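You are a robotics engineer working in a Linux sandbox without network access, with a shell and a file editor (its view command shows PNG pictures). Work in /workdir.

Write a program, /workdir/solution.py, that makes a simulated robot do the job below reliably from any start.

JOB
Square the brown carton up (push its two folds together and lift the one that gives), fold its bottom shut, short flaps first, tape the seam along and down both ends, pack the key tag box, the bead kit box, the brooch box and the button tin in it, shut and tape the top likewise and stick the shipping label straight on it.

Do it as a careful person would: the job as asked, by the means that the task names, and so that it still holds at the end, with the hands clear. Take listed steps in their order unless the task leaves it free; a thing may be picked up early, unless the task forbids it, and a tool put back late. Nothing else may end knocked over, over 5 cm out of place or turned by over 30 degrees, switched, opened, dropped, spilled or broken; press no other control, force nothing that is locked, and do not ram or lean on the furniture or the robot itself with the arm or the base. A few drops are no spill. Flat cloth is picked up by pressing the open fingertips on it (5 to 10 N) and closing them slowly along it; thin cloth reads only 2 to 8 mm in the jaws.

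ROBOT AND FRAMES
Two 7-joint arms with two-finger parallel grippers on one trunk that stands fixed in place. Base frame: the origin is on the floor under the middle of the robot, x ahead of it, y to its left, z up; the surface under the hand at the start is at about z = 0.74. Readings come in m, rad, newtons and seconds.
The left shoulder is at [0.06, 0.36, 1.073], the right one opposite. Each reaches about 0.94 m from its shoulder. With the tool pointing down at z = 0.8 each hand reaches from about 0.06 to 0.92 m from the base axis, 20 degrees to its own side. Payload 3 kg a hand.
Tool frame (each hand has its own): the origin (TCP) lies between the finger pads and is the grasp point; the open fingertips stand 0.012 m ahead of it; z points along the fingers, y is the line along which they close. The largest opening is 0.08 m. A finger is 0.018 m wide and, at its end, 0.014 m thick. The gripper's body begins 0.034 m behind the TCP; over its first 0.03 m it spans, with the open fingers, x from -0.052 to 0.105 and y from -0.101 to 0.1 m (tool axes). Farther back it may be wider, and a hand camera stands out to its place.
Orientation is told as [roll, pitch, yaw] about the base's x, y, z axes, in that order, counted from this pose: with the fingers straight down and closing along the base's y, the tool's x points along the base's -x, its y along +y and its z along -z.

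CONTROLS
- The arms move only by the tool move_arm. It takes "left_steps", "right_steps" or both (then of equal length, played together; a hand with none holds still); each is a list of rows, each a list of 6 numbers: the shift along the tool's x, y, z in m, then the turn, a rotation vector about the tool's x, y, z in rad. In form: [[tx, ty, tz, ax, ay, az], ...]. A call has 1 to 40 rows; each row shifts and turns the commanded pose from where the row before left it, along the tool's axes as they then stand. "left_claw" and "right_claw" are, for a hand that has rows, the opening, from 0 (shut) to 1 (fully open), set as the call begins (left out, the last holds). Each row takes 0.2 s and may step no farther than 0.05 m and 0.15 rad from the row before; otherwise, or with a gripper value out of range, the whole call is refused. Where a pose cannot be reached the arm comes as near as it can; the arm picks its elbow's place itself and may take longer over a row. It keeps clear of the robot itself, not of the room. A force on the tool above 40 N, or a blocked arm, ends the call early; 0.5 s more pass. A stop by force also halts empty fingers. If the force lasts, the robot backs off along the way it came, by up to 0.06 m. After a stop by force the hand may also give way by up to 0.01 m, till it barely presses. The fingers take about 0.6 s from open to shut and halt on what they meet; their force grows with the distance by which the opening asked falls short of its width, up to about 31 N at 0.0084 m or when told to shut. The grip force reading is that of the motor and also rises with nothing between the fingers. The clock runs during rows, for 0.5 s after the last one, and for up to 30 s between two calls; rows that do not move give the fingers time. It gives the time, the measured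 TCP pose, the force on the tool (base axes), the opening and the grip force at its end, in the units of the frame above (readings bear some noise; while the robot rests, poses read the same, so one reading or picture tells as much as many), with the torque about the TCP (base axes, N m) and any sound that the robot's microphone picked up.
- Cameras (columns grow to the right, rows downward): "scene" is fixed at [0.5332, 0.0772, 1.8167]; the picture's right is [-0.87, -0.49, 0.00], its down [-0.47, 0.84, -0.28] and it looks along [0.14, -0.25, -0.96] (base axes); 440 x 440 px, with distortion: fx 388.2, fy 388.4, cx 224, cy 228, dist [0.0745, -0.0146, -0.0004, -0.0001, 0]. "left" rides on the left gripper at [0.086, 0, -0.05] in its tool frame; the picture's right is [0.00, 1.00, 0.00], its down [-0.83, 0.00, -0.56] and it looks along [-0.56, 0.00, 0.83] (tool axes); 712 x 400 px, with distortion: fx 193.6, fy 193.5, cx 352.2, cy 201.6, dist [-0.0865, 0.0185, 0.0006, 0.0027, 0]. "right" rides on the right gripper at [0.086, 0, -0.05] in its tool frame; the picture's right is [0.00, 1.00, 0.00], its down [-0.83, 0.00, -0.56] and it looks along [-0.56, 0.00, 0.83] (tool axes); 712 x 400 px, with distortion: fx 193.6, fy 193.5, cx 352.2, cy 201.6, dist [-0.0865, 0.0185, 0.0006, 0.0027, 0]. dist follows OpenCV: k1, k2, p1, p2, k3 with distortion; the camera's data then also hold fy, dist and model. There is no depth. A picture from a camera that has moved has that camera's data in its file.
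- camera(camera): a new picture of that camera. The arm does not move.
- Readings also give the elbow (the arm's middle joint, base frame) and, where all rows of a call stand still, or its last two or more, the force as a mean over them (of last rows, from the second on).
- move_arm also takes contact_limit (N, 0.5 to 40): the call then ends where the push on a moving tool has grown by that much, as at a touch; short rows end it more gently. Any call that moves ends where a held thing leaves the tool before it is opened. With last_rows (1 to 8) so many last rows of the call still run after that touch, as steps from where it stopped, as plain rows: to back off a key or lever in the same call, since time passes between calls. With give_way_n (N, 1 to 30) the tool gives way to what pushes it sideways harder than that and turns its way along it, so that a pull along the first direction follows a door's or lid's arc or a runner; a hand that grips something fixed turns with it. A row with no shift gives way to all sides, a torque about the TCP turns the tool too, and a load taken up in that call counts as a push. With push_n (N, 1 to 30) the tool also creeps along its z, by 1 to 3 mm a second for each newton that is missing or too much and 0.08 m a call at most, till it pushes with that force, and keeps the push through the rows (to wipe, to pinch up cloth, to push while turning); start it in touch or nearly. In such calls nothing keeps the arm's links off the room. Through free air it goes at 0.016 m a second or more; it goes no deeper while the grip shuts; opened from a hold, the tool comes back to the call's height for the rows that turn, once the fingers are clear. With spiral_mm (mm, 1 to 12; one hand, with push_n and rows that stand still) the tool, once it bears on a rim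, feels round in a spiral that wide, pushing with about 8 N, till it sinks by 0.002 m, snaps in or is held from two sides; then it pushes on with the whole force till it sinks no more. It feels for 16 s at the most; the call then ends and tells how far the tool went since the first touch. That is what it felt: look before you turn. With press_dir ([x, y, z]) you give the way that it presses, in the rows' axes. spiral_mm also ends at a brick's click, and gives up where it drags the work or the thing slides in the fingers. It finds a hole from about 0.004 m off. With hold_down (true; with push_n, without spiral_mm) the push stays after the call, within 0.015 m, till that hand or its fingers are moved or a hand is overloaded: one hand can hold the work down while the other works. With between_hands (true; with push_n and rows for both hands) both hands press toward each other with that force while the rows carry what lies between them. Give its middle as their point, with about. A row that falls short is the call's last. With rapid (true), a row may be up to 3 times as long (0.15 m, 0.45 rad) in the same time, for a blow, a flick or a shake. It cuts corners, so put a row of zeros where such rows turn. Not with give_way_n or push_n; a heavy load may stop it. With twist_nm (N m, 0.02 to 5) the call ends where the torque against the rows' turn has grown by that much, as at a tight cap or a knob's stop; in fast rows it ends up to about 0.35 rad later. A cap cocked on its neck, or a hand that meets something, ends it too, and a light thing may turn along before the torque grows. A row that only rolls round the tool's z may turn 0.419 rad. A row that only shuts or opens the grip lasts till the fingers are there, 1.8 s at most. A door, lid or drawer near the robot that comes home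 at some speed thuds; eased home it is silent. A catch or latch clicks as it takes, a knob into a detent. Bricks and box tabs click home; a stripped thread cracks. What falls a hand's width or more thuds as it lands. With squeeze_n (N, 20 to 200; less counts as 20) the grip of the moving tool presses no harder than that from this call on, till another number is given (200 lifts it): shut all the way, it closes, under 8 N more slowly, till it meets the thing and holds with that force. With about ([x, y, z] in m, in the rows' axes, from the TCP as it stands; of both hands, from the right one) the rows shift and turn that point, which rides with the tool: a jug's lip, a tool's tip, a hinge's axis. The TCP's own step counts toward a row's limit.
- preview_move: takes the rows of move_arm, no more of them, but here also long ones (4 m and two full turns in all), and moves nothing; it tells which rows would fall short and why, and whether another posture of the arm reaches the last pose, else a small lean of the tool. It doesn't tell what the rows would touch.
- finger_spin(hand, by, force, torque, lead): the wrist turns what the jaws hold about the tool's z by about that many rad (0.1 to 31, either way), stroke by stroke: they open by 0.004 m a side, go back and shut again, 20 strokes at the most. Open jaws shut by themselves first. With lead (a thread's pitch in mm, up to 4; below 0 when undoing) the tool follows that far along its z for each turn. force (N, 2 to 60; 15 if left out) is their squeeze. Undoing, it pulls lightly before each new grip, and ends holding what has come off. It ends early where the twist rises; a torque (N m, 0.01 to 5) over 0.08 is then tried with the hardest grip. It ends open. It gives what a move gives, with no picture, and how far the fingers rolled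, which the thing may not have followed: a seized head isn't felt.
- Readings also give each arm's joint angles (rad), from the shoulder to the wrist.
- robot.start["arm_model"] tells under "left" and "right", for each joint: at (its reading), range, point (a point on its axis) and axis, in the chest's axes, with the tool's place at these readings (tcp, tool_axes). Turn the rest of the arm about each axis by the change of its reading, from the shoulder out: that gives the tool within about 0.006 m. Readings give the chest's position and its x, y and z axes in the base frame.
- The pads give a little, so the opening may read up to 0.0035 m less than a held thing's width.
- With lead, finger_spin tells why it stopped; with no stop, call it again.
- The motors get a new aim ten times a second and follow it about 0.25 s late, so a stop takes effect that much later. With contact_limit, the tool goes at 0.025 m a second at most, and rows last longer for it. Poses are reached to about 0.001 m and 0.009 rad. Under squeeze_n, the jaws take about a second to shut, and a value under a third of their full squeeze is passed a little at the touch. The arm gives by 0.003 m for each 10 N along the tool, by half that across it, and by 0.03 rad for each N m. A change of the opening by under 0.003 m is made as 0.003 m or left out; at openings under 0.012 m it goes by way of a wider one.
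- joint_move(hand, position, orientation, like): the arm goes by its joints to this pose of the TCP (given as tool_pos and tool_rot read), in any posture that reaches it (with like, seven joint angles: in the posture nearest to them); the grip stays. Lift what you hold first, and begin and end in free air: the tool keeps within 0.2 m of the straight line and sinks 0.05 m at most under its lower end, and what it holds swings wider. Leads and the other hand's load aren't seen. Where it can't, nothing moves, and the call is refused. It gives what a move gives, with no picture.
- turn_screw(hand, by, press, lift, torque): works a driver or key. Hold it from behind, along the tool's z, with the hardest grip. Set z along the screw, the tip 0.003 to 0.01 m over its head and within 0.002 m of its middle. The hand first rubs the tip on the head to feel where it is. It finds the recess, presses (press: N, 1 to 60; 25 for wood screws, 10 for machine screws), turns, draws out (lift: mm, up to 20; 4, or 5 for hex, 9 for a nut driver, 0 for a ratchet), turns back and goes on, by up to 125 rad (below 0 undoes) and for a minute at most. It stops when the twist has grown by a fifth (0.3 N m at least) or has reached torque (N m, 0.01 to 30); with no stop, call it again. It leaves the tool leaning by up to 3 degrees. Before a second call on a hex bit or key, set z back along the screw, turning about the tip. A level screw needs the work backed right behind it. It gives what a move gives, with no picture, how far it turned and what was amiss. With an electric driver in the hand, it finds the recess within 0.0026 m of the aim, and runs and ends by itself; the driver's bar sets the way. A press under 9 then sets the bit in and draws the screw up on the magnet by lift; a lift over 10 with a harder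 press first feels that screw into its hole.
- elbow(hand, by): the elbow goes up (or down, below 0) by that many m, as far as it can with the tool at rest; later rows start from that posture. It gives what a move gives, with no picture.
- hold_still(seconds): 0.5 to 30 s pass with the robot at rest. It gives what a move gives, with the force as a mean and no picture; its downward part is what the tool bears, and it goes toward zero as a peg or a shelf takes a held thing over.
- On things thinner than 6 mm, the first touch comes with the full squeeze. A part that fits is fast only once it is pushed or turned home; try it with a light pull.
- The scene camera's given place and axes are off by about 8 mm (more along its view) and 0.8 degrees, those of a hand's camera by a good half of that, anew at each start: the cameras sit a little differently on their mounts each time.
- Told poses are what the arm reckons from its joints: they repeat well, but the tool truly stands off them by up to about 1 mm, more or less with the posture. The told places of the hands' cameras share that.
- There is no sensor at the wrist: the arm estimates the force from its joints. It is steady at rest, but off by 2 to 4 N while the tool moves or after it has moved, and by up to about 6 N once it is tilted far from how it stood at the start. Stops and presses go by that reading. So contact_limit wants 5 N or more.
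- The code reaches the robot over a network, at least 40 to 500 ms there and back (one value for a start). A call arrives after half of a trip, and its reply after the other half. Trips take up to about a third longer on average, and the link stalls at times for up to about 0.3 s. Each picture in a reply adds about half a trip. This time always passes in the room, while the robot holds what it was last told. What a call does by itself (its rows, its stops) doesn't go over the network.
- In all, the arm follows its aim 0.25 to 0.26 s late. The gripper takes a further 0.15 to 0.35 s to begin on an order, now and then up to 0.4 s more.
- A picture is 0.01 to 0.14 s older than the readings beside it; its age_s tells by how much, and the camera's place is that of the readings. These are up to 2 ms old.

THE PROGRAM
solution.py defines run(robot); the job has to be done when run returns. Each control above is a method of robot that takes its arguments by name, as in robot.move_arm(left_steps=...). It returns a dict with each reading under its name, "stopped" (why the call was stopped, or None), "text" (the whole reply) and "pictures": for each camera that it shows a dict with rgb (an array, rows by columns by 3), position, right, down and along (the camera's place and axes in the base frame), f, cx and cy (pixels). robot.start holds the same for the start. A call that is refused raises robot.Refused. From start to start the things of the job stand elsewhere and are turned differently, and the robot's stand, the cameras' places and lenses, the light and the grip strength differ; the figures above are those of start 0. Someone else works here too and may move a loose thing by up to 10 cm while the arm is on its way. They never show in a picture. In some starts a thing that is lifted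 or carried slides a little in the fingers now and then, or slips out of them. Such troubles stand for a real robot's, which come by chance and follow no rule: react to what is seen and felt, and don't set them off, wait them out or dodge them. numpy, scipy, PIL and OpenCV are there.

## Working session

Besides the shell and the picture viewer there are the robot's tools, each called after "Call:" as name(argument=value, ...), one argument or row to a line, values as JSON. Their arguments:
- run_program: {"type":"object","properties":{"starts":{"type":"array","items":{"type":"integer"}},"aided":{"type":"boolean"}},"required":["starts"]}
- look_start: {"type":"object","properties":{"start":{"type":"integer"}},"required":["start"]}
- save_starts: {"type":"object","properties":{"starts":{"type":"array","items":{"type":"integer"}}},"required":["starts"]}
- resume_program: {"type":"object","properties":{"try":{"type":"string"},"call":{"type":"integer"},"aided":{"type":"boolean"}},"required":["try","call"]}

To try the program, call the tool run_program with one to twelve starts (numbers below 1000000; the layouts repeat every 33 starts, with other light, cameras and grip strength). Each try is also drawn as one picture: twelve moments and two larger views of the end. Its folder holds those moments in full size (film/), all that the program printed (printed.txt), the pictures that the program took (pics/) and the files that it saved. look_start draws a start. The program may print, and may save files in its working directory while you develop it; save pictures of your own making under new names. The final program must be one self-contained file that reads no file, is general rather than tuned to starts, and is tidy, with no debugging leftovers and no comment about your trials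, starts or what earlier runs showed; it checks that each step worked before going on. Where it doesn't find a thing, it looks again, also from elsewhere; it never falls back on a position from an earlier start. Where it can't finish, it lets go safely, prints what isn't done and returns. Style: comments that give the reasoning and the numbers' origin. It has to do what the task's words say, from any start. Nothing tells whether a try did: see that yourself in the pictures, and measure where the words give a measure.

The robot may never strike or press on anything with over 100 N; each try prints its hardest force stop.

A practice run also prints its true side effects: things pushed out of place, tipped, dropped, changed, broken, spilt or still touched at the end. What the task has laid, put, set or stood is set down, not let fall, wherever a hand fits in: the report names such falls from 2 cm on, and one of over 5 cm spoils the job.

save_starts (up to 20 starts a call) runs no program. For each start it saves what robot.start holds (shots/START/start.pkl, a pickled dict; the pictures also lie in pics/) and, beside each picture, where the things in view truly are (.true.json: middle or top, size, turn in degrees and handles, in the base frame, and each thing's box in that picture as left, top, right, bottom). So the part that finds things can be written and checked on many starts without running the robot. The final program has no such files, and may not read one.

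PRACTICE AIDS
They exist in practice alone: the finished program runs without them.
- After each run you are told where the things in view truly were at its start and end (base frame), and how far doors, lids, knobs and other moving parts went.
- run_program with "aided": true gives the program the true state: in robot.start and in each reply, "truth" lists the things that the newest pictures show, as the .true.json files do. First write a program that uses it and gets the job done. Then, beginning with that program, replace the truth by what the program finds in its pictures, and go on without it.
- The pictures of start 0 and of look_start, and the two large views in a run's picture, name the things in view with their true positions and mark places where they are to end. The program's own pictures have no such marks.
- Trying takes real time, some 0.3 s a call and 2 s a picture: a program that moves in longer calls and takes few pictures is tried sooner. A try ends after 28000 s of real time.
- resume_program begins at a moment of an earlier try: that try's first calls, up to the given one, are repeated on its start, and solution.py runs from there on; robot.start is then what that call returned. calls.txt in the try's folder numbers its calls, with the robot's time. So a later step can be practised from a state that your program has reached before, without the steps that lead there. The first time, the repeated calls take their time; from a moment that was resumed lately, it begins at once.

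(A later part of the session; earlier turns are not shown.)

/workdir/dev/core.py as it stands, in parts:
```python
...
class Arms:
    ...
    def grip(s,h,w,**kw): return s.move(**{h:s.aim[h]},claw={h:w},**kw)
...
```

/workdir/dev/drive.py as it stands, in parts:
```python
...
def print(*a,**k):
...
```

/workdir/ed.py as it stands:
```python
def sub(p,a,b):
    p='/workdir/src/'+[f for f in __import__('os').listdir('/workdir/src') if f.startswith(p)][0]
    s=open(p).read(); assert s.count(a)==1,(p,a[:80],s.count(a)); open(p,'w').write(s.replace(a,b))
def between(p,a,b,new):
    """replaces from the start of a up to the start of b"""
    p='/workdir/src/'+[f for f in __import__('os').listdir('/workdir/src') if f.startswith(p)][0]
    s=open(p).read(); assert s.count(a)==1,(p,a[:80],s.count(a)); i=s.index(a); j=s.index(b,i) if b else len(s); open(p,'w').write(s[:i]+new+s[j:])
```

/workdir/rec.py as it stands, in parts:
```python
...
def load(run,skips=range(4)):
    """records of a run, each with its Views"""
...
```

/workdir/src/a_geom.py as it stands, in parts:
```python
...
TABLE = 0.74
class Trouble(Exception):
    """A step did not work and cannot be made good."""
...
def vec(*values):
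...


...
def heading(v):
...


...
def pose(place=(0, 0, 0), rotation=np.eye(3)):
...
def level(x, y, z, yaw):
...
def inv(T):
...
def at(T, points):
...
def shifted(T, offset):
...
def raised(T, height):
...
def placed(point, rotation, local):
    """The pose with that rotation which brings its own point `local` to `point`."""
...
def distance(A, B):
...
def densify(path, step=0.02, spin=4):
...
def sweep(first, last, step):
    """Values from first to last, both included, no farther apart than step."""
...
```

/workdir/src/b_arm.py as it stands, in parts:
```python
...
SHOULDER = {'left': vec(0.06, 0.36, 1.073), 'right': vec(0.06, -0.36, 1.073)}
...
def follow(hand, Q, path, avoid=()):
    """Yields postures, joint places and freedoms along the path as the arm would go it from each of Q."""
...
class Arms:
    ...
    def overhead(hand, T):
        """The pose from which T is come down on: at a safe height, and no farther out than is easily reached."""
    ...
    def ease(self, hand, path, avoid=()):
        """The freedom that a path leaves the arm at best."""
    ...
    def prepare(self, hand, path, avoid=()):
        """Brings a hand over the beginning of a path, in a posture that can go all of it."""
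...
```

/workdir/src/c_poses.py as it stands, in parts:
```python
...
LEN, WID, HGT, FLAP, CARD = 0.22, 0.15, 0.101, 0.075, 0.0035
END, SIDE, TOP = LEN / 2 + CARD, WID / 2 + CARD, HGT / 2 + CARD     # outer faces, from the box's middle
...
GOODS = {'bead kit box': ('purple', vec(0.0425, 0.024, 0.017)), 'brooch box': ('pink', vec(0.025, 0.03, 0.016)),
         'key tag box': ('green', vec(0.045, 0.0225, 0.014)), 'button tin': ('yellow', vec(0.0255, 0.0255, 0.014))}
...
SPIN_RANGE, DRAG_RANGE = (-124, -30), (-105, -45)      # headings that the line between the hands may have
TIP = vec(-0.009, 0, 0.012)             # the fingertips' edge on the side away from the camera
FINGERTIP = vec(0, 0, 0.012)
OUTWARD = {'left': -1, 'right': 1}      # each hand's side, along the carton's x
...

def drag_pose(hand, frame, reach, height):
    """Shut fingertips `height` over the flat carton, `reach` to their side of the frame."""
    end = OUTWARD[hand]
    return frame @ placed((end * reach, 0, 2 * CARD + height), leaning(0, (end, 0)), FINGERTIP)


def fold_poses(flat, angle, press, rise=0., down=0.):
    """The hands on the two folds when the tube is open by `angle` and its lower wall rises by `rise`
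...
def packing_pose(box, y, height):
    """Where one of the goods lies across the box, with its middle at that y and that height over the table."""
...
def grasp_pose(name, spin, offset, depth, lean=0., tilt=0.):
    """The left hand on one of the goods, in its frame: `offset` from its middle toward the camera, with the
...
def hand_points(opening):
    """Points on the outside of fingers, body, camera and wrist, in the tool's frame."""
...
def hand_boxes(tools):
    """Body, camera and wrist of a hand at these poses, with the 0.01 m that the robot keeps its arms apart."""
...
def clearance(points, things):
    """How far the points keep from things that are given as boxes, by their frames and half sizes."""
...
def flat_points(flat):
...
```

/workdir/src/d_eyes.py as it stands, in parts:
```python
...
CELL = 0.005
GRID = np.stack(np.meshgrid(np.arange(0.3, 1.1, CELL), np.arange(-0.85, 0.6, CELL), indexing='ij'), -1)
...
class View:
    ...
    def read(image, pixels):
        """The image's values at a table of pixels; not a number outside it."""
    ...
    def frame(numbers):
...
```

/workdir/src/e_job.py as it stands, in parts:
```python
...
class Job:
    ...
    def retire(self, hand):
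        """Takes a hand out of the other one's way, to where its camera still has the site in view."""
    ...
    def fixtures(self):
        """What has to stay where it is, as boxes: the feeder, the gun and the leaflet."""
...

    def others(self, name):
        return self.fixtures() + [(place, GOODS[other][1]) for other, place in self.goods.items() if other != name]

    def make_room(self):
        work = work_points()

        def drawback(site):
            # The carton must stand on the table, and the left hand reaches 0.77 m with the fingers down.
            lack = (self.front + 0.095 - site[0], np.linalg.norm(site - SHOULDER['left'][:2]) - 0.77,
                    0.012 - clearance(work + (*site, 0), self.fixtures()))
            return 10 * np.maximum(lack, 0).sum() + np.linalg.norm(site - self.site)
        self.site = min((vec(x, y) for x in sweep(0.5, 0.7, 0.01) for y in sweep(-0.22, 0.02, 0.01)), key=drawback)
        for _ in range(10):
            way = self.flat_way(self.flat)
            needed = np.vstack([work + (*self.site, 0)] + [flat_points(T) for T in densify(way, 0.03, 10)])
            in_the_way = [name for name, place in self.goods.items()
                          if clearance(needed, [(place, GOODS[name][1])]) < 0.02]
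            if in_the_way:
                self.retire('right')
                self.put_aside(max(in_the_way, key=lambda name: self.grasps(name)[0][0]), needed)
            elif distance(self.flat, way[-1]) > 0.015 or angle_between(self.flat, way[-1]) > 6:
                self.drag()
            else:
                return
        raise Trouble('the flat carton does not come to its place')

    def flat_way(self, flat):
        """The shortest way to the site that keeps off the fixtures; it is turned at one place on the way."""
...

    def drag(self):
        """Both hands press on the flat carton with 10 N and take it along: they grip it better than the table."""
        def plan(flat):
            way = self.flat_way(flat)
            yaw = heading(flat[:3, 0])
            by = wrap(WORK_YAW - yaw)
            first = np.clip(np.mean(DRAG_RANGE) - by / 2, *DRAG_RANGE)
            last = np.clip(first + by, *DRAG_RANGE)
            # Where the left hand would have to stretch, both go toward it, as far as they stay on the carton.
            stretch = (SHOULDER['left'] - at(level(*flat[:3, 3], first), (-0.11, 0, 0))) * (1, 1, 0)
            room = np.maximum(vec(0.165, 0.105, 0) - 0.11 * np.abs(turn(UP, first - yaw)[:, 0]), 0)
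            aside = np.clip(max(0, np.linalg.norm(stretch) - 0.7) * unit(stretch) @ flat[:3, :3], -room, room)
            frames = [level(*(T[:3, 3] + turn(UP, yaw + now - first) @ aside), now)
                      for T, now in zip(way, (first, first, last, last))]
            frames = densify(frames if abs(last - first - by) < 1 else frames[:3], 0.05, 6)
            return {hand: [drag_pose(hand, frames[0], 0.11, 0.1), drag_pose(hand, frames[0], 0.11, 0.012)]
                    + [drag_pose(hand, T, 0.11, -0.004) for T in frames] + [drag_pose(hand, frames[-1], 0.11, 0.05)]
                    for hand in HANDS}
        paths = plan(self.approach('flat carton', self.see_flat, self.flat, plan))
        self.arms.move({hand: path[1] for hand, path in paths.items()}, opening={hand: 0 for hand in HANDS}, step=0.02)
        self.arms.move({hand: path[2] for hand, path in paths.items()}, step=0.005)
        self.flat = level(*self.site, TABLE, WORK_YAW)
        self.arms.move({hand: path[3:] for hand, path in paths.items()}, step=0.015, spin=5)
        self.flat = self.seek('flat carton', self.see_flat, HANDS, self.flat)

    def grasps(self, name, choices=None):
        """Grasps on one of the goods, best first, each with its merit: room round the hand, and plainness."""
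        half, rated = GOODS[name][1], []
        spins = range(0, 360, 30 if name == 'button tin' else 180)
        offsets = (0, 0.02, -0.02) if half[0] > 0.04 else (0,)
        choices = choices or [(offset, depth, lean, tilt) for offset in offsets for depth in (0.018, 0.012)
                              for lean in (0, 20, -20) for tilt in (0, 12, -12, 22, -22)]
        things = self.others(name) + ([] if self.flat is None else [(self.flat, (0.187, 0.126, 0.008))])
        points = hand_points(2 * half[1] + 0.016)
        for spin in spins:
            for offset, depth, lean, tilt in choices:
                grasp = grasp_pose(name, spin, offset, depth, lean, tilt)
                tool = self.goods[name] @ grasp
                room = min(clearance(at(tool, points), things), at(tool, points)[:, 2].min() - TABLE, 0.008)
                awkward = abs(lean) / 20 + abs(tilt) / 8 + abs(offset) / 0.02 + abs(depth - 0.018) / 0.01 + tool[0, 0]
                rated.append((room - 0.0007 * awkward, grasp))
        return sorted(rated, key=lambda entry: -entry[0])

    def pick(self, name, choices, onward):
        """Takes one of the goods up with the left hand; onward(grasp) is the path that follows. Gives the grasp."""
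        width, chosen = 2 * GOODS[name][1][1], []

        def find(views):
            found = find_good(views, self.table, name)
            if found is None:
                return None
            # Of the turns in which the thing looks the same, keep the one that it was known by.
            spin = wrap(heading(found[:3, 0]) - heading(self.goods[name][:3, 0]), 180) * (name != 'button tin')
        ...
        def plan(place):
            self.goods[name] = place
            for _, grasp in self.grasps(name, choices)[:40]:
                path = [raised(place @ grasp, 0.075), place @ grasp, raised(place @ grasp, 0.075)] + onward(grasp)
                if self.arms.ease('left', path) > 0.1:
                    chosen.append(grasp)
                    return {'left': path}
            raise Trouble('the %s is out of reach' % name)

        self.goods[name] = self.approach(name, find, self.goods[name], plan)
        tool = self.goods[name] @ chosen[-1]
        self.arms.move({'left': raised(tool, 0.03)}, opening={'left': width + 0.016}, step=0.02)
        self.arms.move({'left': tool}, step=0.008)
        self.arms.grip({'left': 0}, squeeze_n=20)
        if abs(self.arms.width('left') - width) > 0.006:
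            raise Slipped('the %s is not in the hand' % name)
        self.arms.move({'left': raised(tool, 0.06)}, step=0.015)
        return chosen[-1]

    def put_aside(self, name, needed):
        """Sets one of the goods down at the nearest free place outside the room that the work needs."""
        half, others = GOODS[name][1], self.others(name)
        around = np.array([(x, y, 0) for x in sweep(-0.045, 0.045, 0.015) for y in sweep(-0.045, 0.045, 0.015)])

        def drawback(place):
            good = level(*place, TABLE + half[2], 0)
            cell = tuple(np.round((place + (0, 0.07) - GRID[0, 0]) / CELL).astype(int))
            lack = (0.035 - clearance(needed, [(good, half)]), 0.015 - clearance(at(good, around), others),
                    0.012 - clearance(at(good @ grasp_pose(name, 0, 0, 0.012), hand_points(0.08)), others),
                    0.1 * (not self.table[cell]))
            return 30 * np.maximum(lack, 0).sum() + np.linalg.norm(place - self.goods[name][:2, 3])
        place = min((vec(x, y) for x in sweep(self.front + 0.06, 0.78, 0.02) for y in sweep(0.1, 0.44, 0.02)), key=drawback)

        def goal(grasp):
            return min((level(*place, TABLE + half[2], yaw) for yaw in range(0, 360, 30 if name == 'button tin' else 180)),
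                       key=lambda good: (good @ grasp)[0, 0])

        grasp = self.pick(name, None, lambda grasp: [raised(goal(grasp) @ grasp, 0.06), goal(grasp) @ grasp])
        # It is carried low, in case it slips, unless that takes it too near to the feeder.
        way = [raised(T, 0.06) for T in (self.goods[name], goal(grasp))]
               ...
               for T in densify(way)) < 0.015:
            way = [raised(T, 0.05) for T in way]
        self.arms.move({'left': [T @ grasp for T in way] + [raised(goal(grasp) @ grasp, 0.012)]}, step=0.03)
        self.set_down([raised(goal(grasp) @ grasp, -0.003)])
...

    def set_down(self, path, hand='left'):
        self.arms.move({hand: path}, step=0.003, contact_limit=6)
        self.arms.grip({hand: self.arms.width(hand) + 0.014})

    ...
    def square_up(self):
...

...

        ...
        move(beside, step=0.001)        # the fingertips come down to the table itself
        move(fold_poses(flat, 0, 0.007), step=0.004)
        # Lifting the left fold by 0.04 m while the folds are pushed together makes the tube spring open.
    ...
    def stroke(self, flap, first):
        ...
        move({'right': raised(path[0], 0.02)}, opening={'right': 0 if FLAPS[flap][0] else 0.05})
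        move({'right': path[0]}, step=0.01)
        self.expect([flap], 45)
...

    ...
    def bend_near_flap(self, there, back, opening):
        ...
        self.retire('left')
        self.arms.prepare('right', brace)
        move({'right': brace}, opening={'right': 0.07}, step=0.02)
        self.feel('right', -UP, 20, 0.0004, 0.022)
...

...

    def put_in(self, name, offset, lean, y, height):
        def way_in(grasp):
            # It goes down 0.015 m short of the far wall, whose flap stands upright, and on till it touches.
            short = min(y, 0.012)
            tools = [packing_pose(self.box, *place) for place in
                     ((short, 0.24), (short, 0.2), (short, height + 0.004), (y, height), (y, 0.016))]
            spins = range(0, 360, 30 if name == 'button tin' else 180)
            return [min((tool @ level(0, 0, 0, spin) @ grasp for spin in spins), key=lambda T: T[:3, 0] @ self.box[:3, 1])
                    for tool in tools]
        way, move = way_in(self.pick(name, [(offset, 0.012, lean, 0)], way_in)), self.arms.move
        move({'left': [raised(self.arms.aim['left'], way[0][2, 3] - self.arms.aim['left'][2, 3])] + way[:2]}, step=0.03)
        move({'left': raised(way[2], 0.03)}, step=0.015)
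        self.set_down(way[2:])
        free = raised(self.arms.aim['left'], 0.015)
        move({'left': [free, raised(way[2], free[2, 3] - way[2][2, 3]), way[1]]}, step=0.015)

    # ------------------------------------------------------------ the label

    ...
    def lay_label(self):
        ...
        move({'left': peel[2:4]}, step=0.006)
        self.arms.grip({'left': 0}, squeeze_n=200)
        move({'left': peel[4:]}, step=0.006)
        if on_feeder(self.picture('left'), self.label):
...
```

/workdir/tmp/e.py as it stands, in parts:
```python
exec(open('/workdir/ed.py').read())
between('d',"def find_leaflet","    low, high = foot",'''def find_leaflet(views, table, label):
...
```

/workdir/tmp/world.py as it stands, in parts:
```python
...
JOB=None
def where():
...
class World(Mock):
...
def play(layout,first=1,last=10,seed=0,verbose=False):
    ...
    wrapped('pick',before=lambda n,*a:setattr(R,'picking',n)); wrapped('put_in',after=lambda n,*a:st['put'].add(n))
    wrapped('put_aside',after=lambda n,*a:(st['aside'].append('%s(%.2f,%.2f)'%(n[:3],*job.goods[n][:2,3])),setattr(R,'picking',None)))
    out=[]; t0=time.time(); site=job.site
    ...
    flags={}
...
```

```bash
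cd /workdir; cat src/d_eyes.py
```

```text
# ---------------------------------------------------------------- seeing
# A colour is told by its tint: the logarithms of red over green and of blue over green, less the table's.
# That takes out shade and the camera's colour cast. The tints below were measured on the things.

TINTS = {'table': (0, 0), 'white': (0.125, -0.13), 'brown': (0.34, -0.445), 'green': (-0.15, -0.23),
         'purple': (0.29, 0.23), 'pink': (0.45, 0.01), 'yellow': (0.23, -0.545), 'red': (1.13, -0.23),
         'orange': (0.58, -1.12)}
CELL = 0.005
GRID = np.stack(np.meshgrid(np.arange(0.3, 1.1, CELL), np.arange(-0.85, 0.6, CELL), indexing='ij'), -1)
PADS = vec(0, 0.0325, 0.1018)           # the middle between the open fingers' pads in a rightly set camera's frame
CUBE = np.array([(x, y, z) for x in (-1, 1) for y in (-1, 1) for z in (-1, 1)])


def block(frame, middle, half):
    return at(frame, middle + CUBE * half)


def drum(frame, middle, radius, half):
    return at(frame, [middle + vec(radius * cosd(a), radius * sind(a), z) for a in range(0, 360, 15)
                      for z in (-half, half)])


def carton_shape(box, skew=0., upper=(0, 0, 0, 0), lower=(0, 0, 0, 0)):
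    """The walls and flaps, with the end walls turned by `skew` and the flaps folded in by those angles."""
    panels, across = [], vec(sind(skew), cosd(skew), 0)
    for (x, y), *folds in zip(FLAPS.values(), upper, lower):
        middle = vec(x * (END - CARD / 2), 0, 0) + y * (SIDE - CARD / 2) * across
        along, half = (across, SIDE) if x else (vec(1, 0, 0), END)
        outward = np.cross(along, UP) * (x or -y)
        panels.append(block(box @ pose(middle, axes(UP, along)), 0, (half, CARD / 2, HGT / 2)))
        for fold, up in zip(folds, (UP, -UP)):
            flap = pose(middle + up * HGT / 2, axes(up * cosd(fold) - outward * sind(fold), along))
            panels.append(block(box @ flap, UP * FLAP / 2, (half - CARD, CARD / 2, FLAP / 2)))
    return panels


def flat_shape(flat):
    """The walls, and the flaps, which are a little narrower. It rests 2 degrees open, which lifts the right fold."""
    fold, crease, gap = (LEN + WID) / 2, (LEN - WID) / 2, WID * sind(2)
    return [at(flat, [(x, y, z) for y in (-half, half) for x, z in (
        (-fold - beyond, 0), (-fold - beyond, 2 * CARD), (-crease, 2 * CARD + gap), (fold + beyond, 2 * CARD + gap),
        (fold + beyond, gap), (crease, 0))]) for beyond, half in ((0.002, HGT / 2), (-0.001, HGT / 2 + FLAP))]


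def gun_shape(gun):
    return [block(gun, HANDLE, (0.0665, 0.011, 0.014)),
            drum(gun, ROLL, ROLL_RADIUS, 0.025)]


class View:
    """A picture from a hand's camera."""

    def __init__(self, hand, picture, mounts, table=None):
        self.hand, self.mounts, self.found = hand, mounts, {}
        self.told = pose(picture['position'], axes(picture['along'], picture['right']))
        self.focal, self.middle = vec(picture['f'], picture['fy']), vec(picture['cx'], picture['cy'])
        self.lens = picture['dist']
        logs = np.log(cv2.GaussianBlur(np.asarray(picture['rgb'], np.float32), (0, 0), 0.7) + 4)
        colours = np.dstack([logs[..., 0] - logs[..., 1], logs[..., 2] - logs[..., 1], logs.mean(2)])
        if table is None:
            # The table is the bluest of what fills much of the middle of the work area.
            seen = self.read(colours, self.pixels(np.insert(GRID[52:110, 50:250], 2, TABLE, 2))).reshape(-1, 3)
            seen = seen[np.isfinite(seen[:, 0])]
            table = np.median(seen[seen[:, 1] - seen[:, 0] > np.median(seen[:, 1] - seen[:, 0])], 0)
        self.table, self.tint, self.light = table, (colours - table)[..., :2], np.exp(colours[..., 2] - table[2])

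    def bearings(self, points, mounts=None):
        """Where the points lie on a plane 1 m before the camera."""
        mount = (mounts or self.mounts)[self.hand]
        local = at(inv(self.told @ placed(PADS + mount[:3], Rotation.from_rotvec(mount[3:]).as_matrix(), PADS)), points)
        return local[..., :2] / np.maximum(local[..., 2:], 1e-3)

    def pixels(self, points, mounts=None):
        x, y = np.moveaxis(self.bearings(points, mounts), -1, 0)
        k1, k2, p1, p2, k3 = self.lens
        r2 = x * x + y * y
        gain = 1 + r2 * (k1 + r2 * (k2 + r2 * k3))
        return self.middle + self.focal * np.stack([x * gain + 2 * p1 * x * y + p2 * (r2 + 2 * x * x),
                                                    y * gain + 2 * p2 * x * y + p1 * (r2 + 2 * y * y)], -1)

    @staticmethod
    def read(image, pixels):
        """The image's values at a table of pixels; not a number outside it."""
        return cv2.remap(np.asarray(image, np.float32), np.clip(pixels, -9, 9999).astype(np.float32), None,
                         cv2.INTER_LINEAR, borderValue=(np.nan,) * 4)

    def shows(self, colour):
        """Where the picture is nearer to that colour than to any other."""
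        if not self.found:
            nearest = np.argmin([((self.tint - tint) ** 2).sum(2) for tint in TINTS.values()], 0)
            self.found = {name: nearest == i for i, name in enumerate(TINTS)}
            # Black has any tint. It is told from shade by being less than half as bright as things near it.
            self.found['black'] = self.light < 0.42 * ndimage.maximum_filter(self.light, 41)
        return self.found[colour]

    def toward(self, *colours):
        """How far each pixel lies on the way from the table's colour to one of those."""
        return np.max([self.tint @ vec(*TINTS[name]) / np.sum(np.square(TINTS[name])) for name in colours], 0)

    def outline(self, solids):
        """Points on the outline of convex solids, as weights of their corners, and the outward directions."""
        corners, first = np.vstack(solids), np.cumsum([0] + [len(solid) for solid in solids])
        plane = self.bearings(corners) * self.focal
        hulls = [n + cv2.convexHull(plane[n:m].astype(np.float32), returnPoints=False)[:, 0]
                 for n, m in zip(first, first[1:])]
        begin, end = np.concatenate(hulls), np.concatenate([np.roll(hull, -1) for hull in hulls])
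        lengths = np.linalg.norm(plane[end] - plane[begin], axis=1) + 1e-9
        outward = (plane[end] - plane[begin])[:, ::-1] * (1, -1) / lengths[:, None]
        counts = np.minimum(np.round(lengths / 4), 60).astype(int)
        edge = np.repeat(np.arange(len(begin)), counts)
        share = ((np.arange(len(edge)) - np.repeat(np.cumsum(counts) - counts, counts) + 0.5) / counts[edge])[:, None]
        ends = np.eye(len(corners))[begin[edge]], np.eye(len(corners))[end[edge]]
        weights = (1 - share) * ends[0] + share * ends[1]
        # A point is on the outline if the place 1.5 pixels outside it lies in no solid.
        beyond = (self.bearings(weights @ corners) * self.focal + 1.5 * outward[edge]) @ outward.T
        beyond -= (plane[begin] * outward).sum(1)
        free = (np.maximum.reduceat(beyond, np.cumsum([0] + [len(hull) for hull in hulls[:-1]]), 1) > 0).all(1)
        way = self.pixels((weights + 0.01 * (ends[1] - ends[0])) @ corners) - self.pixels(weights @ corners)
        return weights[free], (way[:, ::-1] * (1, -1) / np.linalg.norm(way + 1e-12, axis=1)[:, None])[free]

    def edges(self, solids, evidence, reach):
        """Seeks the edge, where `evidence` falls from 1 to 0, within `reach` steps of each outline point. A step
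        is a pixel, or 0.002 m where that is more. Gives the points' weights, their outward steps, by how many
        of those the edges lie out, and how many were sought."""
        weights, outward = self.outline(solids)
        if not len(weights):
            return weights, outward, np.zeros(0), 0
        points, steps = weights @ np.vstack(solids), np.arange(-reach - 3, reach + 4)
        zoom = np.maximum(1, 0.002 * self.focal[0] / np.linalg.norm(points - self.told[:3, 3], axis=1))[:, None]
        profile = self.read(evidence, self.pixels(points)[:, None] + (outward * zoom)[:, None] * steps[:, None])
        stretch = np.lib.stride_tricks.sliding_window_view(profile, 6, 1)
        inner, here, after, outer = stretch[..., :3].max(2), stretch[..., 2], stretch[..., 3], stretch[..., 3:].min(2)
        half = (inner + outer) / 2
        crossing = (inner > 0.65) & (here >= half) & (after < half) & (outer < 0.3 * np.maximum(inner, 1))
        offsets = np.where(crossing, steps[2:-3] + (here - half) / np.where(crossing, here - after, 1), np.inf)
        offsets = offsets[np.arange(len(offsets)), np.abs(offsets).argmin(1)]
        hit = np.isfinite(offsets)
        return weights[hit], (outward / zoom)[hit], offsets[hit], np.isfinite(profile[:, reach + 3]).sum()


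def fit(views, evidence, shape, guess, doubt, reaches=(16, 10, 6, 4, 3, 2), calibrate=False):
    """Changes the numbers `guess`, each uncertain by its `doubt`, till the outline of shape(numbers) lies on the
    edges in the views. Gives the numbers and the share of the outline that lies within a pixel of an edge.
    One more number is fitted, the fringe that blur adds to an outline, and on demand the cameras' mounts."""
    mounts, size = views[0].mounts, len(guess)
    if calibrate:
        guess, doubt = np.r_[(guess, *mounts.values())], np.r_[doubt, np.tile(np.repeat((0.0002, 0.006), 3), 2)]
    guess, doubt = np.r_[guess, 0], np.r_[doubt, 0.2]
    numbers, support = guess, 0.

    def mounted(trial):
        return dict(zip(HANDS, trial[size:-1].reshape(2, 6))) if calibrate else mounts

    def outwardness(trial):
        corners = np.vstack(shape(trial[:size]))
        return trial[-1] + np.concatenate([(view.pixels(weights @ corners, mounted(trial)) * outward).sum(1)
                                           for view, (weights, outward, _, _) in zip(views, found)])

    for reach in reaches:
        solids = shape(numbers[:size])
        found = [view.edges(solids, image, reach) for view, image in zip(views, evidence)]
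        offsets, before = np.concatenate([edges[2] for edges in found]) - numbers[-1], outwardness(numbers)
        if len(offsets) < 8:
            return numbers[:size], 0.
        slopes = np.column_stack([(outwardness(numbers + step) - before) * 100 for step in np.diag(doubt / 100)])
        change = np.zeros(len(numbers))
        for _ in range(6):
            # Edges far off the outline belong to something else, and weigh little.
            weighted = slopes.T / (1 + ((offsets - slopes @ change) / (reach / 4)) ** 2)
            change = np.linalg.solve(weighted @ slopes + np.eye(len(numbers)),
                                     weighted @ offsets - (numbers - guess) / doubt)
        numbers = numbers + change * doubt
        mounts.update(mounted(numbers))
        support = np.sum(np.abs(offsets - slopes @ change) < 1) / sum(edges[3] for edges in found)
    return numbers[:size], support


def best_fit(views, evidence, shape, guesses, doubt):
    tried = [fit(views, evidence, shape, guess, doubt, (16, 8, 4, 2)) for guess in guesses]
    return fit(views, evidence, shape, max(tried, key=lambda result: result[1])[0], doubt, (4, 3, 2))


def share_of(views, colours, height):
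    """For each place of GRID at that height, the share of the views that show one of the colours there."""
    layers = []
    for view in views:
        pixels = view.pixels(np.insert(GRID, 2, height, 2))
        aside, down = np.moveaxis((pixels - view.middle) / view.focal, -1, 0)
        hidden = (down > 0.28) & (np.abs(aside) > 0.28) | (down > 0.8)      # by the open fingers, by the hand
        hidden |= np.linalg.norm(GRID - view.told[:2, 3], axis=2) > 0.65     # too far off to tell
        layers.append(np.where(hidden, np.nan, view.read(np.any([view.shows(name) for name in colours], 0), pixels)))
    return np.nansum(layers, 0) / np.maximum(np.isfinite(layers).sum(0), 1)


def camera_shift(views):
    """How far the camera of these views sits off its told place. What is dark in all of them is the pads of the
    open fingers, 0.08 m apart; their inner and upper edges give the middle between them."""
    light, view, corners = np.max([view.light for view in views], 0), views[0], []
    for side in (-1, 1):
        left, top = (view.middle + (88 * side - 42, 35)).astype(int)
        window = light[top:top + 100, left:left + 85]
        rows, columns = np.nonzero(largest(ndimage.binary_opening(window < 1.45 * np.percentile(window, 6), iterations=2)))
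        corners.append((left + side * (side * columns).min(), top + rows.min()))
    rays = cv2.undistortPoints(((corners - view.middle) / view.focal)[:, None], np.eye(3), np.array(view.lens))[:, 0]
    shift = PADS - 0.08 / (rays[1, 0] - rays[0, 0]) * np.r_[rays.mean(0), 1]
    return shift if np.linalg.norm(shift) < 0.018 and abs(rays[1, 1] - rays[0, 1]) < 0.02 else np.zeros(3)


def largest(mask):
    parts = ndimage.label(mask)[0]
    return parts == np.bincount(parts[mask], minlength=2)[1:].argmax() + 1


def find_table(views):
    """The places of GRID on the table. What lies on it may cut its bare surface into several parts."""
    parts = ndimage.label(ndimage.binary_opening(share_of(views, ['table'], TABLE) > 0.45, iterations=3))[0]
    bare = (parts > 0) & (np.bincount(parts.ravel())[parts] * CELL ** 2 > 0.015)
    hull = cv2.convexHull(np.argwhere(bare)[:, ::-1].astype(np.int32))
    return cv2.fillConvexPoly(np.zeros(bare.shape, np.uint8), hull, 1) > 0


def find_leaflet(views, table, label):
    """The room that the leaflet takes, as a box, if there is one. All views agree on white along its foot."""
    white = (share_of(views, ['white'], TABLE) > 0.75) & ndimage.binary_erosion(table, iterations=4)
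    white &= np.linalg.norm(GRID - label[:2, 3], axis=2) > 0.16
    foot = GRID[ndimage.binary_opening(white, np.ones((2, 20)))]        # longer than any label on the goods
    if not len(foot):
        return []
    low, high = foot.min(0), foot.max(0)
    frame = pose((low[0], (low[1] + high[1]) / 2, TABLE), turn((0, 1, 0), 15))      # it leans back
    return [(frame @ pose((0.15, 0, 0.2)), (0.15, (high[1] - low[1]) / 2, 0.25))]


def patches(views, colour, height, size):
    return ndimage.gaussian_filter(share_of(views, [colour], height), 0.4 * size / CELL)


def peaks(score, region):
    """The two or three places that score best in the region or up to 0.04 m outside it."""
    tops = (score == ndimage.maximum_filter(score, 15)) & ndimage.binary_dilation(region, iterations=8)
    best = np.argsort(-score[tops])[:3]
    return [place for place, value in zip(GRID[tops][best], score[tops][best]) if value >= 0.2 * score[tops].max()]


def located(views, evidence, shape, height, guesses, least, calibrate=False):
    """The level pose at that height in which a rigid shape fits the views, or None if it has less support than
    `least`. Many views agree less well than one, but they don't agree by chance either, so less is asked of them."""
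    def placed_shape(numbers):
        return shape(level(*numbers[:2], height, numbers[2]))
    if not guesses:
        return None
    numbers, support = best_fit(views, evidence, placed_shape, guesses, (0.03, 0.03, 20))
    if calibrate and support > 0.1:
        numbers, support = fit(views, evidence, placed_shape, numbers, (0.03, 0.03, 20), calibrate=True)
    return level(*numbers[:2], height, numbers[2]) if support >= least / len(views) ** 0.25 else None


def find_flat(views, table, calibrate=False):
    evidence = [view.toward('brown') for view in views]
    places = peaks(patches(views, 'brown', TABLE + 0.01, 0.25), table)[:1]
    flat = located(views, evidence, flat_shape, TABLE,
                   [(*place, yaw) for place in places for yaw in range(-180, 0, 15)], 0.15)
    if flat is None:
        return None

    # The dark slits between the upper flaps lie a short wall's width from the fold that gives.
    def slit_light(frame):
        points = at(frame, [[((WID - LEN) / 2 + x, y, 0.012) for x in sweep(-0.008, 0.008, 0.001)]
                            for y in (-0.11, -0.09, -0.07, 0.07, 0.09, 0.11)])
        lines = np.vstack([view.read(view.light, view.pixels(points)) for view in views])
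        return np.nanmean(lines.min(1) / lines.max(1))
    flat = min((flat, flat @ level(0, 0, 0, 180)), key=slit_light)
    return located(views, evidence, flat_shape, TABLE, [(*flat[:2, 3], heading(flat[:3, 0]))], 0.3, calibrate)


def find_good(views, table, name):
    colour, half = GOODS[name]
    places = peaks(patches(views, colour, TABLE + 1.6 * half[2], 2 * half[0]), table)
    if name == 'button tin':
        # The tin's side mirrors the table; only the yellow paper on its lid stands out.
        return located(views, [view.toward(colour) for view in views],
                       lambda tin: [drum(tin, UP * half[2], 0.0235, 0.0003)], TABLE + half[2],
                       [(*place, 0) for place in places], 0.6)
    return located(views, [np.linalg.norm(view.tint, axis=2) / 0.24 for view in views],
                   lambda good: [block(good, 0, half)], TABLE + half[2],
                   [(*place, yaw) for place in places for yaw in range(-90, 90, 20)], 0.6)


def find_gun(views, table):
    rolls = peaks(patches(views, 'orange', TABLE + 0.04, 0.11) * patches(views, 'red', TABLE + 0.055, 0.07), table)
    guesses = [(*(roll - (turn(UP, yaw) @ ROLL)[:2]), yaw) for roll in rolls[:1] for yaw in range(-180, 180, 15)]
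    return located(views, [1.3 * view.toward('red', 'orange') for view in views], gun_shape, TABLE + GUN_MIDDLE,
                   guesses, 0.42)


def find_fallen_gun(views, table):
    """The gun however it lies or stands. Its handle is one of the straight bars on which the views agree to be red."""
    def frame(numbers):
        return placed(numbers[:3], Rotation.from_euler('ZYX', numbers[3:], degrees=True).as_matrix(), HANDLE)
    heights = TABLE + sweep(0.02, 0.25, 0.01)
    red = np.dstack([share_of(views, ['red'], height) * table for height in heights])
    cells = np.argwhere(red > max(red.max() - 0.4, 0.3))
    if not len(cells):
        return None
    middles = np.c_[GRID[tuple(cells[:, :2].T)], heights[cells[:, 2]]][::len(cells) // 1500 + 1]
    reds = [ndimage.gaussian_filter(1. * view.shows('red'), 2) for view in views]

    def redness(yaw, pitch):
        bars = middles[:, None] + np.outer(sweep(-0.06, 0.06, 0.012), frame((0, 0, 0, yaw, pitch, 0))[:3, 0])
        return np.nansum([view.read(image, view.pixels(bars)) for view, image in zip(views, reds)], (0, 2))
    ways = list(product(range(0, 180, 10), range(-60, 61, 15)))
    scores, guesses = np.array([redness(*way) for way in ways]), []
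    for _ in range(3):
        way, best = np.unravel_index(scores.argmax(), scores.shape)
        (yaw, pitch), middle = ways[way], middles[best]
        guesses += [(*middle, *ahead, roll) for ahead in ((yaw, pitch), (yaw + 180, -pitch)) for roll in range(0, 360, 30)]
        scores[:, np.linalg.norm(middles - middle, axis=1) < 0.07] = 0
    numbers, support = best_fit(views, [1.3 * view.toward('red', 'orange') for view in views],
                                lambda numbers: gun_shape(frame(numbers)), guesses, (0.02, 0.02, 0.02, 10, 10, 15))
    return frame(numbers) if support >= 0.4 and gun_points(frame(numbers))[:, 2].min() > TABLE - 0.015 else None


def find_label(views, table):
    """The label on its feeder, with x running away from the robot: the feeder holds the near end out."""
    blank, dark = patches(views, 'white', LABEL_HEIGHT, 0.05), patches(views, 'black', LABEL_HEIGHT, 0.11)
    places = peaks(blank ** 3 * dark ** 1.5, table)
    # Closing the print up leaves a blank sheet, and the feeder has a third of the paper's brightness.
    sheets = [ndimage.grey_closing(view.light, 3) for view in views]
    evidence = [(sheet / ndimage.maximum_filter(sheet, 15) - 0.33) / 0.67 for sheet in sheets]
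    return located(views, evidence, lambda frame: [block(frame, 0, (*LABEL, 0.0002))], LABEL_HEIGHT,
                   [(*place, yaw) for place in places for yaw in range(-75, 90, 15)], 0.5)


def find_carton(views, frame_of, guess, uppers, lower):
    """The squared-up carton near the level pose `guess`; frame_of(level pose, skew) gives the box's frame, and
    `uppers` are the ways in which the upper flaps may stand, the likeliest first. Gives the level pose, the skew
    and the flaps' angles, or None."""
    def shape(numbers):
        return carton_shape(frame_of(level(*numbers[:2], guess[2, 3], numbers[2]), numbers[3]), numbers[3],
                            numbers[4:], lower)
    evidence, doubt = [view.toward('brown') for view in views], (0.03, 0.03, 15, 8, 5, 5, 5, 5)
    firsts = [np.r_[guess[:2, 3], heading(guess[:3, 0]), 0, upper] for upper in uppers]
    # A flap that stands before other card makes no difference to the outline, and then the likeliest way counts.
    tried = [fit(views, evidence, shape, first, doubt) for first in firsts]
    numbers, support = max(tried, key=lambda result: result[1] + 0.03 * (result is tried[0]))
    if support < 0.4:
        shifts = [(x, y, 0, 0, 0, 0, 0, 0) for x in sweep(-0.1, 0.1, 0.05) for y in sweep(-0.1, 0.1, 0.05)]
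        numbers, support = best_fit(views, evidence, shape, [first + shift for first in firsts for shift in shifts], doubt)
    return (level(*numbers[:2], guess[2, 3], numbers[2]), numbers[3], numbers[4:]) if support >= 0.3 else None


def taped(views, box, end):
    """Whether tape lies on both sides of that half of the seam. It is redder than the card by 0.2, except where a
    lamp is mirrored in it, which is never at the same place in two views."""
    points = at(box, [[(end * x, y, TOP) for x in sweep(0, 0.1, 0.01)] for y in (-0.008, 0.008, -0.05, 0.05)])
    reds = [view.read(view.tint[..., 0], view.pixels(points)) for view in views]
    return np.any([red[:2] > red[2:] + 0.07 for red in reds], 0).mean() > 0.85


def in_box(view, box, name):
    """How many square millimetres of the box's opening show the colour of one of the goods."""
    x, y = np.meshgrid(sweep(-0.085, 0.085, 0.001), sweep(-0.068, 0.068, 0.001))
    layer = view.read(view.shows(GOODS[name][0]), view.pixels(at(box, np.dstack([x, y, 0 * x + HGT / 2]))))
    return ndimage.binary_opening(layer > 0.5).sum()


def on_feeder(view, label):
    """Whether the label is still in its place. The bare feeder is half as bright as the table, the paper is brighter."""
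    points = [[(x, y, 0) for x in sweep(-0.02, 0.05, 0.005)] for y in sweep(-0.03, 0.03, 0.005)]
    return np.nanmedian(view.read(view.light, view.pixels(at(label, points)))) > 0.8


def find_stuck_label(views, goal):
    """The label on the box. Paper and print are bluer than card and tape."""
    card, paper = TINTS['brown'][1], TINTS['white'][1]
    return located(views, [np.clip((view.tint[..., 1] - card) / (paper - card), 0, 1) for view in views],
                   lambda frame: [block(frame, 0, (*LABEL, 0.0002))], goal[2, 3], [(*goal[:2, 3], heading(goal[:3, 0]))], 0.5)
```

```bash
cd /workdir; cp -r src old/src_117; cat > tmp/e1.py <<'E'
exec(open('/workdir/ed.py').read())
between('e','    def others(self, name):','    def make_room(self):','''    def others(self, *names):
        """All that is on the table, as boxes, but for the named goods. The box's near flap may stand out."""
        carton = (self.flat, (0.187, 0.126, 0.008)) if self.box is None else (self.box, (END, SIDE + FLAP, TOP + FLAP))
        return self.fixtures() + [carton] + [(T, GOODS[name][1]) for name, T in self.goods.items() if name not in names]

''')
between('e','        for _ in range(10):\n            way = self.flat_way','            elif distance(self.flat, way[-1])','''        self.needed, moved = work + (*self.site, 0), []
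        for _ in range(10):
            way = self.flat_way(self.flat)
            self.needed = np.vstack([work + (*self.site, 0)] + [flat_points(T) for T in densify(way, 0.03, 10)])
            in_the_way = [name for name, place in self.goods.items()
                          if name not in moved and clearance(self.needed, [(place, GOODS[name][1])]) < 0.02]
            if in_the_way:
                in_the_way.sort(key=lambda name: -self.grasps(name)[0][0])
                self.retire('right')
                self.put_aside(*in_the_way)
                moved.append(in_the_way[0])
''')
sub('e',"        self.needed, moved = work + (*self.site, 0), []\n","        moved = []\n")
sub('e',"""        things = self.others(name) + ([] if self.flat is None else [(self.flat, (0.187, 0.126, 0.008))])
        points = hand_points(2 * half[1] + 0.016)
""","""        things, points = self.others(name), hand_points(2 * half[1] + 0.016)
""")
sub('e','''    def pick(self, name, choices, onward):
''','''    def best_grasp(self, name, choices, onward):
        """The merit of the best grasp that the arm can make, the grasp and its path; onward(grasp) is what follows."""
        for merit, grasp in self.grasps(name, choices)[:40]:
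            tool = self.goods[name] @ grasp
            path = [raised(tool, 0.075), tool, raised(tool, 0.06)] + onward(grasp)
            if self.arms.ease('left', path) > 0.1:
                return merit, grasp, path
        return -1, None, None

    def pick(self, name, choices, onward):
''')
sub('e','''"""Takes one of the goods up with the left hand; onward(grasp) is the path that follows. Gives the grasp."""''','''"""Takes one of the goods up with the left hand, and gives the grasp."""''')
between('e','            for _, grasp in self.grasps(name, choices)[:40]:\n                path = [raised(place','        self.goods[name] = self.approach','''            _, grasp, path = self.best_grasp(name, choices, onward)
            if grasp is None:
                raise Trouble('the %s is out of reach' % name)
            chosen.append(grasp)
            return {'left': path}

''')
between('e','    def put_aside(self, name, needed):','        def goal(grasp):','''    def free_place(self, name, *following):
        """A place for one of the goods that is near by and leaves places for those that follow."""
        half = vec(0.045, 0.03, 0.017)      # the largest of the goods' sizes
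        places = np.array([(x, y) for x in sweep(self.front + 0.06, 0.8, 0.015) for y in sweep(0.08, 0.46, 0.02)])
        around = np.array([(x, y, 0) for x in sweep(-0.045, 0.045, 0.015) for y in sweep(-0.03, 0.03, 0.015)])
        hand = at(grasp_pose(name, 0, 0, 0.012), hand_points(0.076))

        def lack(place, things):
            # It must lie on the table, outside the room that the work needs, and be easy to take up again.
            good, cell = level(*place, TABLE + half[2], 0), np.round((place + (0, 0.055) - GRID[0, 0]) / CELL)
            return np.maximum((0.1 * (not self.table[tuple(cell.astype(int))]), 0.03 - clearance(self.needed, [(good, half)]),
                               0.012 - clearance(at(good, np.vstack([around, hand])), things),
                               np.linalg.norm(place - SHOULDER['left'][:2]) - 0.73), 0).sum()
        now, later = (np.array([lack(place, things) for place in places])
                      for things in (self.others(name), self.others(name, *following)))
        taken = np.maximum(0.105 - np.abs(places[:, None] - places).max(2), 0)

        def drawback(first):
            total, left = now[first], later + taken[first]
            for _ in following:
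                total, left = total + left.min(), left + taken[left.argmin()]
            return 30 * total + np.linalg.norm(places[first] - self.goods[name][:2, 3])
        return places[min(range(len(places)), key=drawback)]

    def put_aside(self, name, *following):
        half, others, place = GOODS[name][1], self.others(name), self.free_place(name, *following)

''')
sub('e',"[raised(goal(grasp) @ grasp, 0.012)]}, step=0.03)","[raised(goal(grasp) @ grasp, 0.025)]}, step=0.03)")
sub('e',"self.arms.move({hand: path}, step=0.003, contact_limit=6)","self.arms.move({hand: path}, step=0.0025, contact_limit=6)")
# packing
between('e','    def put_in(self, name, offset, lean, y, height):',"        move({'left': raised(way[2], 0.03)}",'''    def put_in(self, name, offset, lean, y, height):
        def way_in(grasp):
            # It rises over the flaps, and toward the robot, since the hand reaches less far up there. It goes down
            # 0.015 m short of the far wall, whose flap stands upright, and on till it touches.
            short = min(y, 0.012)
            tools = [packing_pose(self.box, *place) for place in
                     ((short, 0.24), (short, 0.2), (short, height + 0.004), (y, height), (y, 0.016))]
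            spins = range(0, 360, 30 if name == 'button tin' else 180)
            return [shifted(self.goods[name] @ grasp, (-0.05 * (self.goods[name][0, 3] > 0.7), 0, 0.22))] + [
                min((tool @ level(0, 0, 0, spin) @ grasp for spin in spins), key=lambda T: T[:3, 0] @ self.box[:3, 1])
                for tool in tools]
        choices, move = [(offset, 0.012, lean, 0)], self.arms.move
        if self.best_grasp(name, choices, way_in)[0] < 0:
            self.put_aside(name)
        over, *way = way_in(self.pick(name, choices, way_in))
        move({'left': [over] + way[:2]}, step=0.03)
''')
# the right arm keeps out of the left hand's way
sub('e',"        self.arms.prepare('right', brace)\n","        self.arms.prepare('right', brace, hand_boxes([Arms.overhead('left', there[0])] + there[::4] + back[::4]))\n")
sub('e',"move(fold_poses(flat, 0, 0.007), step=0.004)","move(fold_poses(flat, 0, 0.007), step=0.002)")
sub('e',"move({'right': path[0]}, step=0.01)","move({'right': path[0]}, step=0.005)")
sub('e',"""        self.arms.grip({'left': 0}, squeeze_n=200)
        move({'left': peel[4:]}, step=0.006)""","""        with suppress(Trouble):     # the jolt of the fingers' meeting may count as a blow
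            self.arms.grip({'left': 0}, squeeze_n=200)
        move({'left': peel[4:]}, opening={'left': 0}, step=0.006)""")
s=open('/workdir/src/e_job.py').read()
a=s.index('    def drag(self):'); b=s.index('    def grasps(')
d=s[a:b].replace('(-0.11, 0, 0)','(-DRAG_REACH, 0, 0)').replace('0.11 * np.abs','DRAG_REACH * np.abs').replace(', 0.11, ',', ')
open('/workdir/src/e_job.py','w').write(s[:a]+d+s[b:])
sub('c','''def drag_pose(hand, frame, reach, height):
    """Shut fingertips `height` over the flat carton, `reach` to their side of the frame."""
    end = OUTWARD[hand]
    return frame @ placed((end * reach, 0,''','''def drag_pose(hand, frame, height):
    """Shut fingertips `height` over the flat carton, on their side of the frame."""
    end = OUTWARD[hand]
    return frame @ placed((end * DRAG_REACH, 0,''')
sub('c',"TIP = vec(-0.009","DRAG_REACH = 0.125                      # half of the distance at which upright hands leave each other room\nTIP = vec(-0.009")
E
python3 tmp/e1.py && cd tmp && sed -i "s/wrapped('put_aside',after=lambda n,\*a:/wrapped('put_aside',after=lambda n,*a:/" world.py && time python3 world.py 1 1 0 | cut -c1-170
```

```text
== 0/0 site [ 0.62 -0.11] but(0.62,0.24) bea(0.67,0.32) key(0.74,0.20) bro(0.77,0.30)  (4s)
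== 1/0 site [ 0.6 -0.1] key(0.71,0.22) bro(0.63,0.32) bea(0.54,0.26)  (4s)
== 2/0 site [ 0.62 -0.11] but(0.74,0.20) key(0.74,0.30)  (3s)
== 3/0 site [ 0.57 -0.07] bea(0.64,0.28) key(0.57,0.36) but(0.74,0.32)  (4s)
== 4/0 site [ 0.54 -0.1 ] but(0.65,0.22) key(0.51,0.26) bea(0.43,0.34) bro(0.76,0.20)  (5s)
== 5/0 site [ 0.62 -0.02] but(0.73,0.30) key(0.57,0.42) bea(0.79,0.38)  (4s)
== 6/0 site [ 0.59 -0.11] but(0.50,0.24) key(0.71,0.22) bro(0.59,0.24) bea(0.52,0.34)  (5s)
== 7/0 site [ 0.52 -0.05] but(0.54,0.40) key(0.43,0.44)  (3s)
== 8/0 site [ 0.54 -0.11] but(0.67,0.20) bea(0.48,0.24) key(0.43,0.34)  (4s)
== 9/0 site [ 0.57 -0.09] but(0.48,0.26) bea(0.67,0.24) bro(0.74,0.32)  (4s)
     pick<put_aside l/feeder -0.005
== 10/0 site [ 0.61 -0.1 ] but(0.71,0.22) key(0.62,0.26) bea(0.48,0.22) bro(0.77,0.30)  (5s)
== 11/0 site [0.5  0.02] but(0.43,0.38) bea(0.61,0.36) key(0.52,0.44) bro(0.71,0.36)  (5s)
== 12/0 site [ 0.62 -0.08] key(0.68,0.28) but(0.76,0.36)  (3s)
== 13/0 site [ 0.55 -0.11] but(0.60,0.24) bro(0.48,0.24) bea(0.68,0.24)  (4s)
== 14/0 site [ 0.55 -0.12] key(0.65,0.20) bea(0.54,0.24) but(0.73,0.28) bro(0.63,0.32)  (5s)
== 15/0 site [ 0.62 -0.11] bea(0.57,0.24) key(0.67,0.30) but(0.79,0.30)  (4s)
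== 16/0 site [ 0.59 -0.11] bea(0.70,0.22) key(0.64,0.32) bro(0.77,0.30)  (4s)
     pick<put_aside l/feeder 0.001
== 17/0 site [ 0.52 -0.19] key(0.52,0.26) bea(0.48,0.36)  (3s)
== 18/0 site [ 0.55 -0.09] bro(0.55,0.34) key(0.64,0.38) bea(0.49,0.26)  (4s)
     look<seek gap body/crank 0.018
     drag<make_room l/feeder -0.004
== 19/0 site [ 0.6  -0.11] but(0.73,0.20) bea(0.54,0.24) key(0.64,0.24) bro(0.61,0.34)  (5s)
== 20/0 site [ 0.55 -0.11] but(0.65,0.22) bro(0.74,0.28) bea(0.60,0.32)  (4s)
== 21/0 site [ 0.62 -0.11] but(0.68,0.32) key(0.57,0.32)  (3s)
== 22/0 site [ 0.58 -0.11] bro(0.70,0.20) key(0.52,0.24) bea(0.63,0.28) but(0.76,0.28)  (5s)
== 23/0 site [ 0.51 -0.12] bea(0.55,0.22) but(0.60,0.38)  (3s)
== 24/0 site [ 0.61 -0.1 ] but(0.67,0.26) bea(0.55,0.34)  (3s)
== 25/0 site [ 0.62 -0.11] but(0.79,0.32) bro(0.74,0.20) bea(0.59,0.24) key(0.70,0.30)  (4s)
== 26/0 site [ 0.62 -0.11] bro(0.74,0.20) key(0.55,0.24) bea(0.65,0.24) but(0.76,0.30)  (5s)
== 27/0 site [ 0.51 -0.04] key(0.52,0.40) but(0.67,0.36)  (3s)
== 28/0 site [ 0.62 -0.11] but(0.68,0.32) bro(0.74,0.20) key(0.60,0.24) bea(0.77,0.30)  (4s)
== 29/0 site [ 0.56 -0.11] but(0.74,0.26) key(0.55,0.30) bea(0.67,0.34)  (4s)
== 30/0 site [ 0.59 -0.11] but(0.59,0.24) key(0.70,0.22) bro(0.67,0.32)  (4s)
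== 31/0 site [ 0.56 -0.11] but(0.50,0.24) bro(0.59,0.24) key(0.68,0.20) bea(0.76,0.28)  (5s)
real	1m6.412s
user	2m9.293s
sys	0m0.175s
```

```bash
cd /workdir/tmp; cat > g4.py <<'E'
import sys; a=sys.argv[1:]; sys.argv=['x']
exec(open('/workdir/tmp/world.py').read().split("if __name__")[0])
_m=World.move_arm
def m(s,**k):
    T=s.T['left']; tag=where()
    if 'left_steps' in k and tag.startswith(a[1]):
        best=(9,)
        for row in k['left_steps']:
            T=T@pose(row[:3],Rotation.from_rotvec(row[3:]).as_matrix()); H=hand_points(0.08*k.get('left_claw',s.w['left']/0.08)); L=at(inv(JOB.label)@T,H)
            c=(np.abs(L-(0.014,0,-0.04))-(0.071,0.06,0.04)).max(1); i=c.argmin(); best=min(best,(c[i],tuple(np.round(L[i],3)),tuple(np.round(H[i],3)),tuple(np.round(T[:3,3],3))))
        if best[0]<0.01: print(tag,s.picking,np.round(best[0],3),*[np.array(b) for b in best[1:]])
    return _m(s,**k)
World.move_arm=m
print(play(int(a[0]),1,int(a[2]))); print(JOB.label if JOB.label is None else np.r_[JOB.label[:3,3],heading(JOB.label[:3,0])])
E
python3 g4.py 18 drag 1; python3 g4.py 9 pick 1; python3 g4.py 16 pick 1; python3 - <<'E'
import json,glob
for t in json.load(open(glob.glob('/workdir/shots/18/pics/*scene.true.json')[0])):
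    if isinstance(t,dict) and ('feeder' in t['name'] or 'label' in t['name']): print(t)
E
```

```text
drag<make_room None -0.004 [-0.049 -0.048 -0.004] [ 0.065  0.025 -0.056] [0.668 0.034 0.755]
drag<make_room None -0.004 [-0.052 -0.015 -0.004] [ 0.101  0.025 -0.056] [0.656 0.032 0.755]
== 18/0 site [ 0.55 -0.09] bro(0.55,0.34) key(0.64,0.38) bea(0.49,0.26)  (4s)
     look<seek gap body/crank 0.018
     drag<make_room l/feeder -0.004
[ 0.758  0.138  0.815 -0.068]
pick<put_aside brooch box -0.004 [-0.053 -0.051 -0.014] [-0.01  -0.052  0.012] [0.695 0.131 0.802]
pick<put_aside brooch box -0.005 [-0.049 -0.009 -0.005] [-0.032 -0.025 -0.034] [0.695 0.131 0.772]
pick<put_aside brooch box -0.005 [-0.049 -0.009 -0.005] [-0.032 -0.025 -0.034] [0.695 0.131 0.772]
pick<put_aside brooch box -0.001 [-0.056 -0.045 -0.008] [-0.01 -0.05 -0.01] [0.695 0.131 0.787]
== 9/0 site [ 0.57 -0.09] but(0.48,0.26) bea(0.67,0.24) bro(0.74,0.32)  (4s)
     pick<put_aside l/feeder -0.005
[ 0.781  0.131  0.815 -4.401]
pick<put_aside brooch box 0.001 [-0.058  0.042 -0.01 ] [-0.01  -0.052  0.012] [0.695 0.093 0.802]
pick<put_aside brooch box 0.001 [-0.058  0.042 -0.017] [-0.01  -0.052  0.012] [0.695 0.093 0.795]
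pick<put_aside brooch box 0.009 [-0.058  0.055  0.009] [-0.032 -0.05  -0.034] [0.695 0.093 0.772]
pick<put_aside brooch box 0.004 [-0.061  0.049 -0.027] [-0.01  -0.044  0.012] [0.695 0.093 0.787]
== 16/0 site [ 0.59 -0.11] bea(0.70,0.22) key(0.64,0.32) bro(0.77,0.30)  (4s)
     pick<put_aside l/feeder 0.001
[ 0.816  0.067  0.815 32.222]
```

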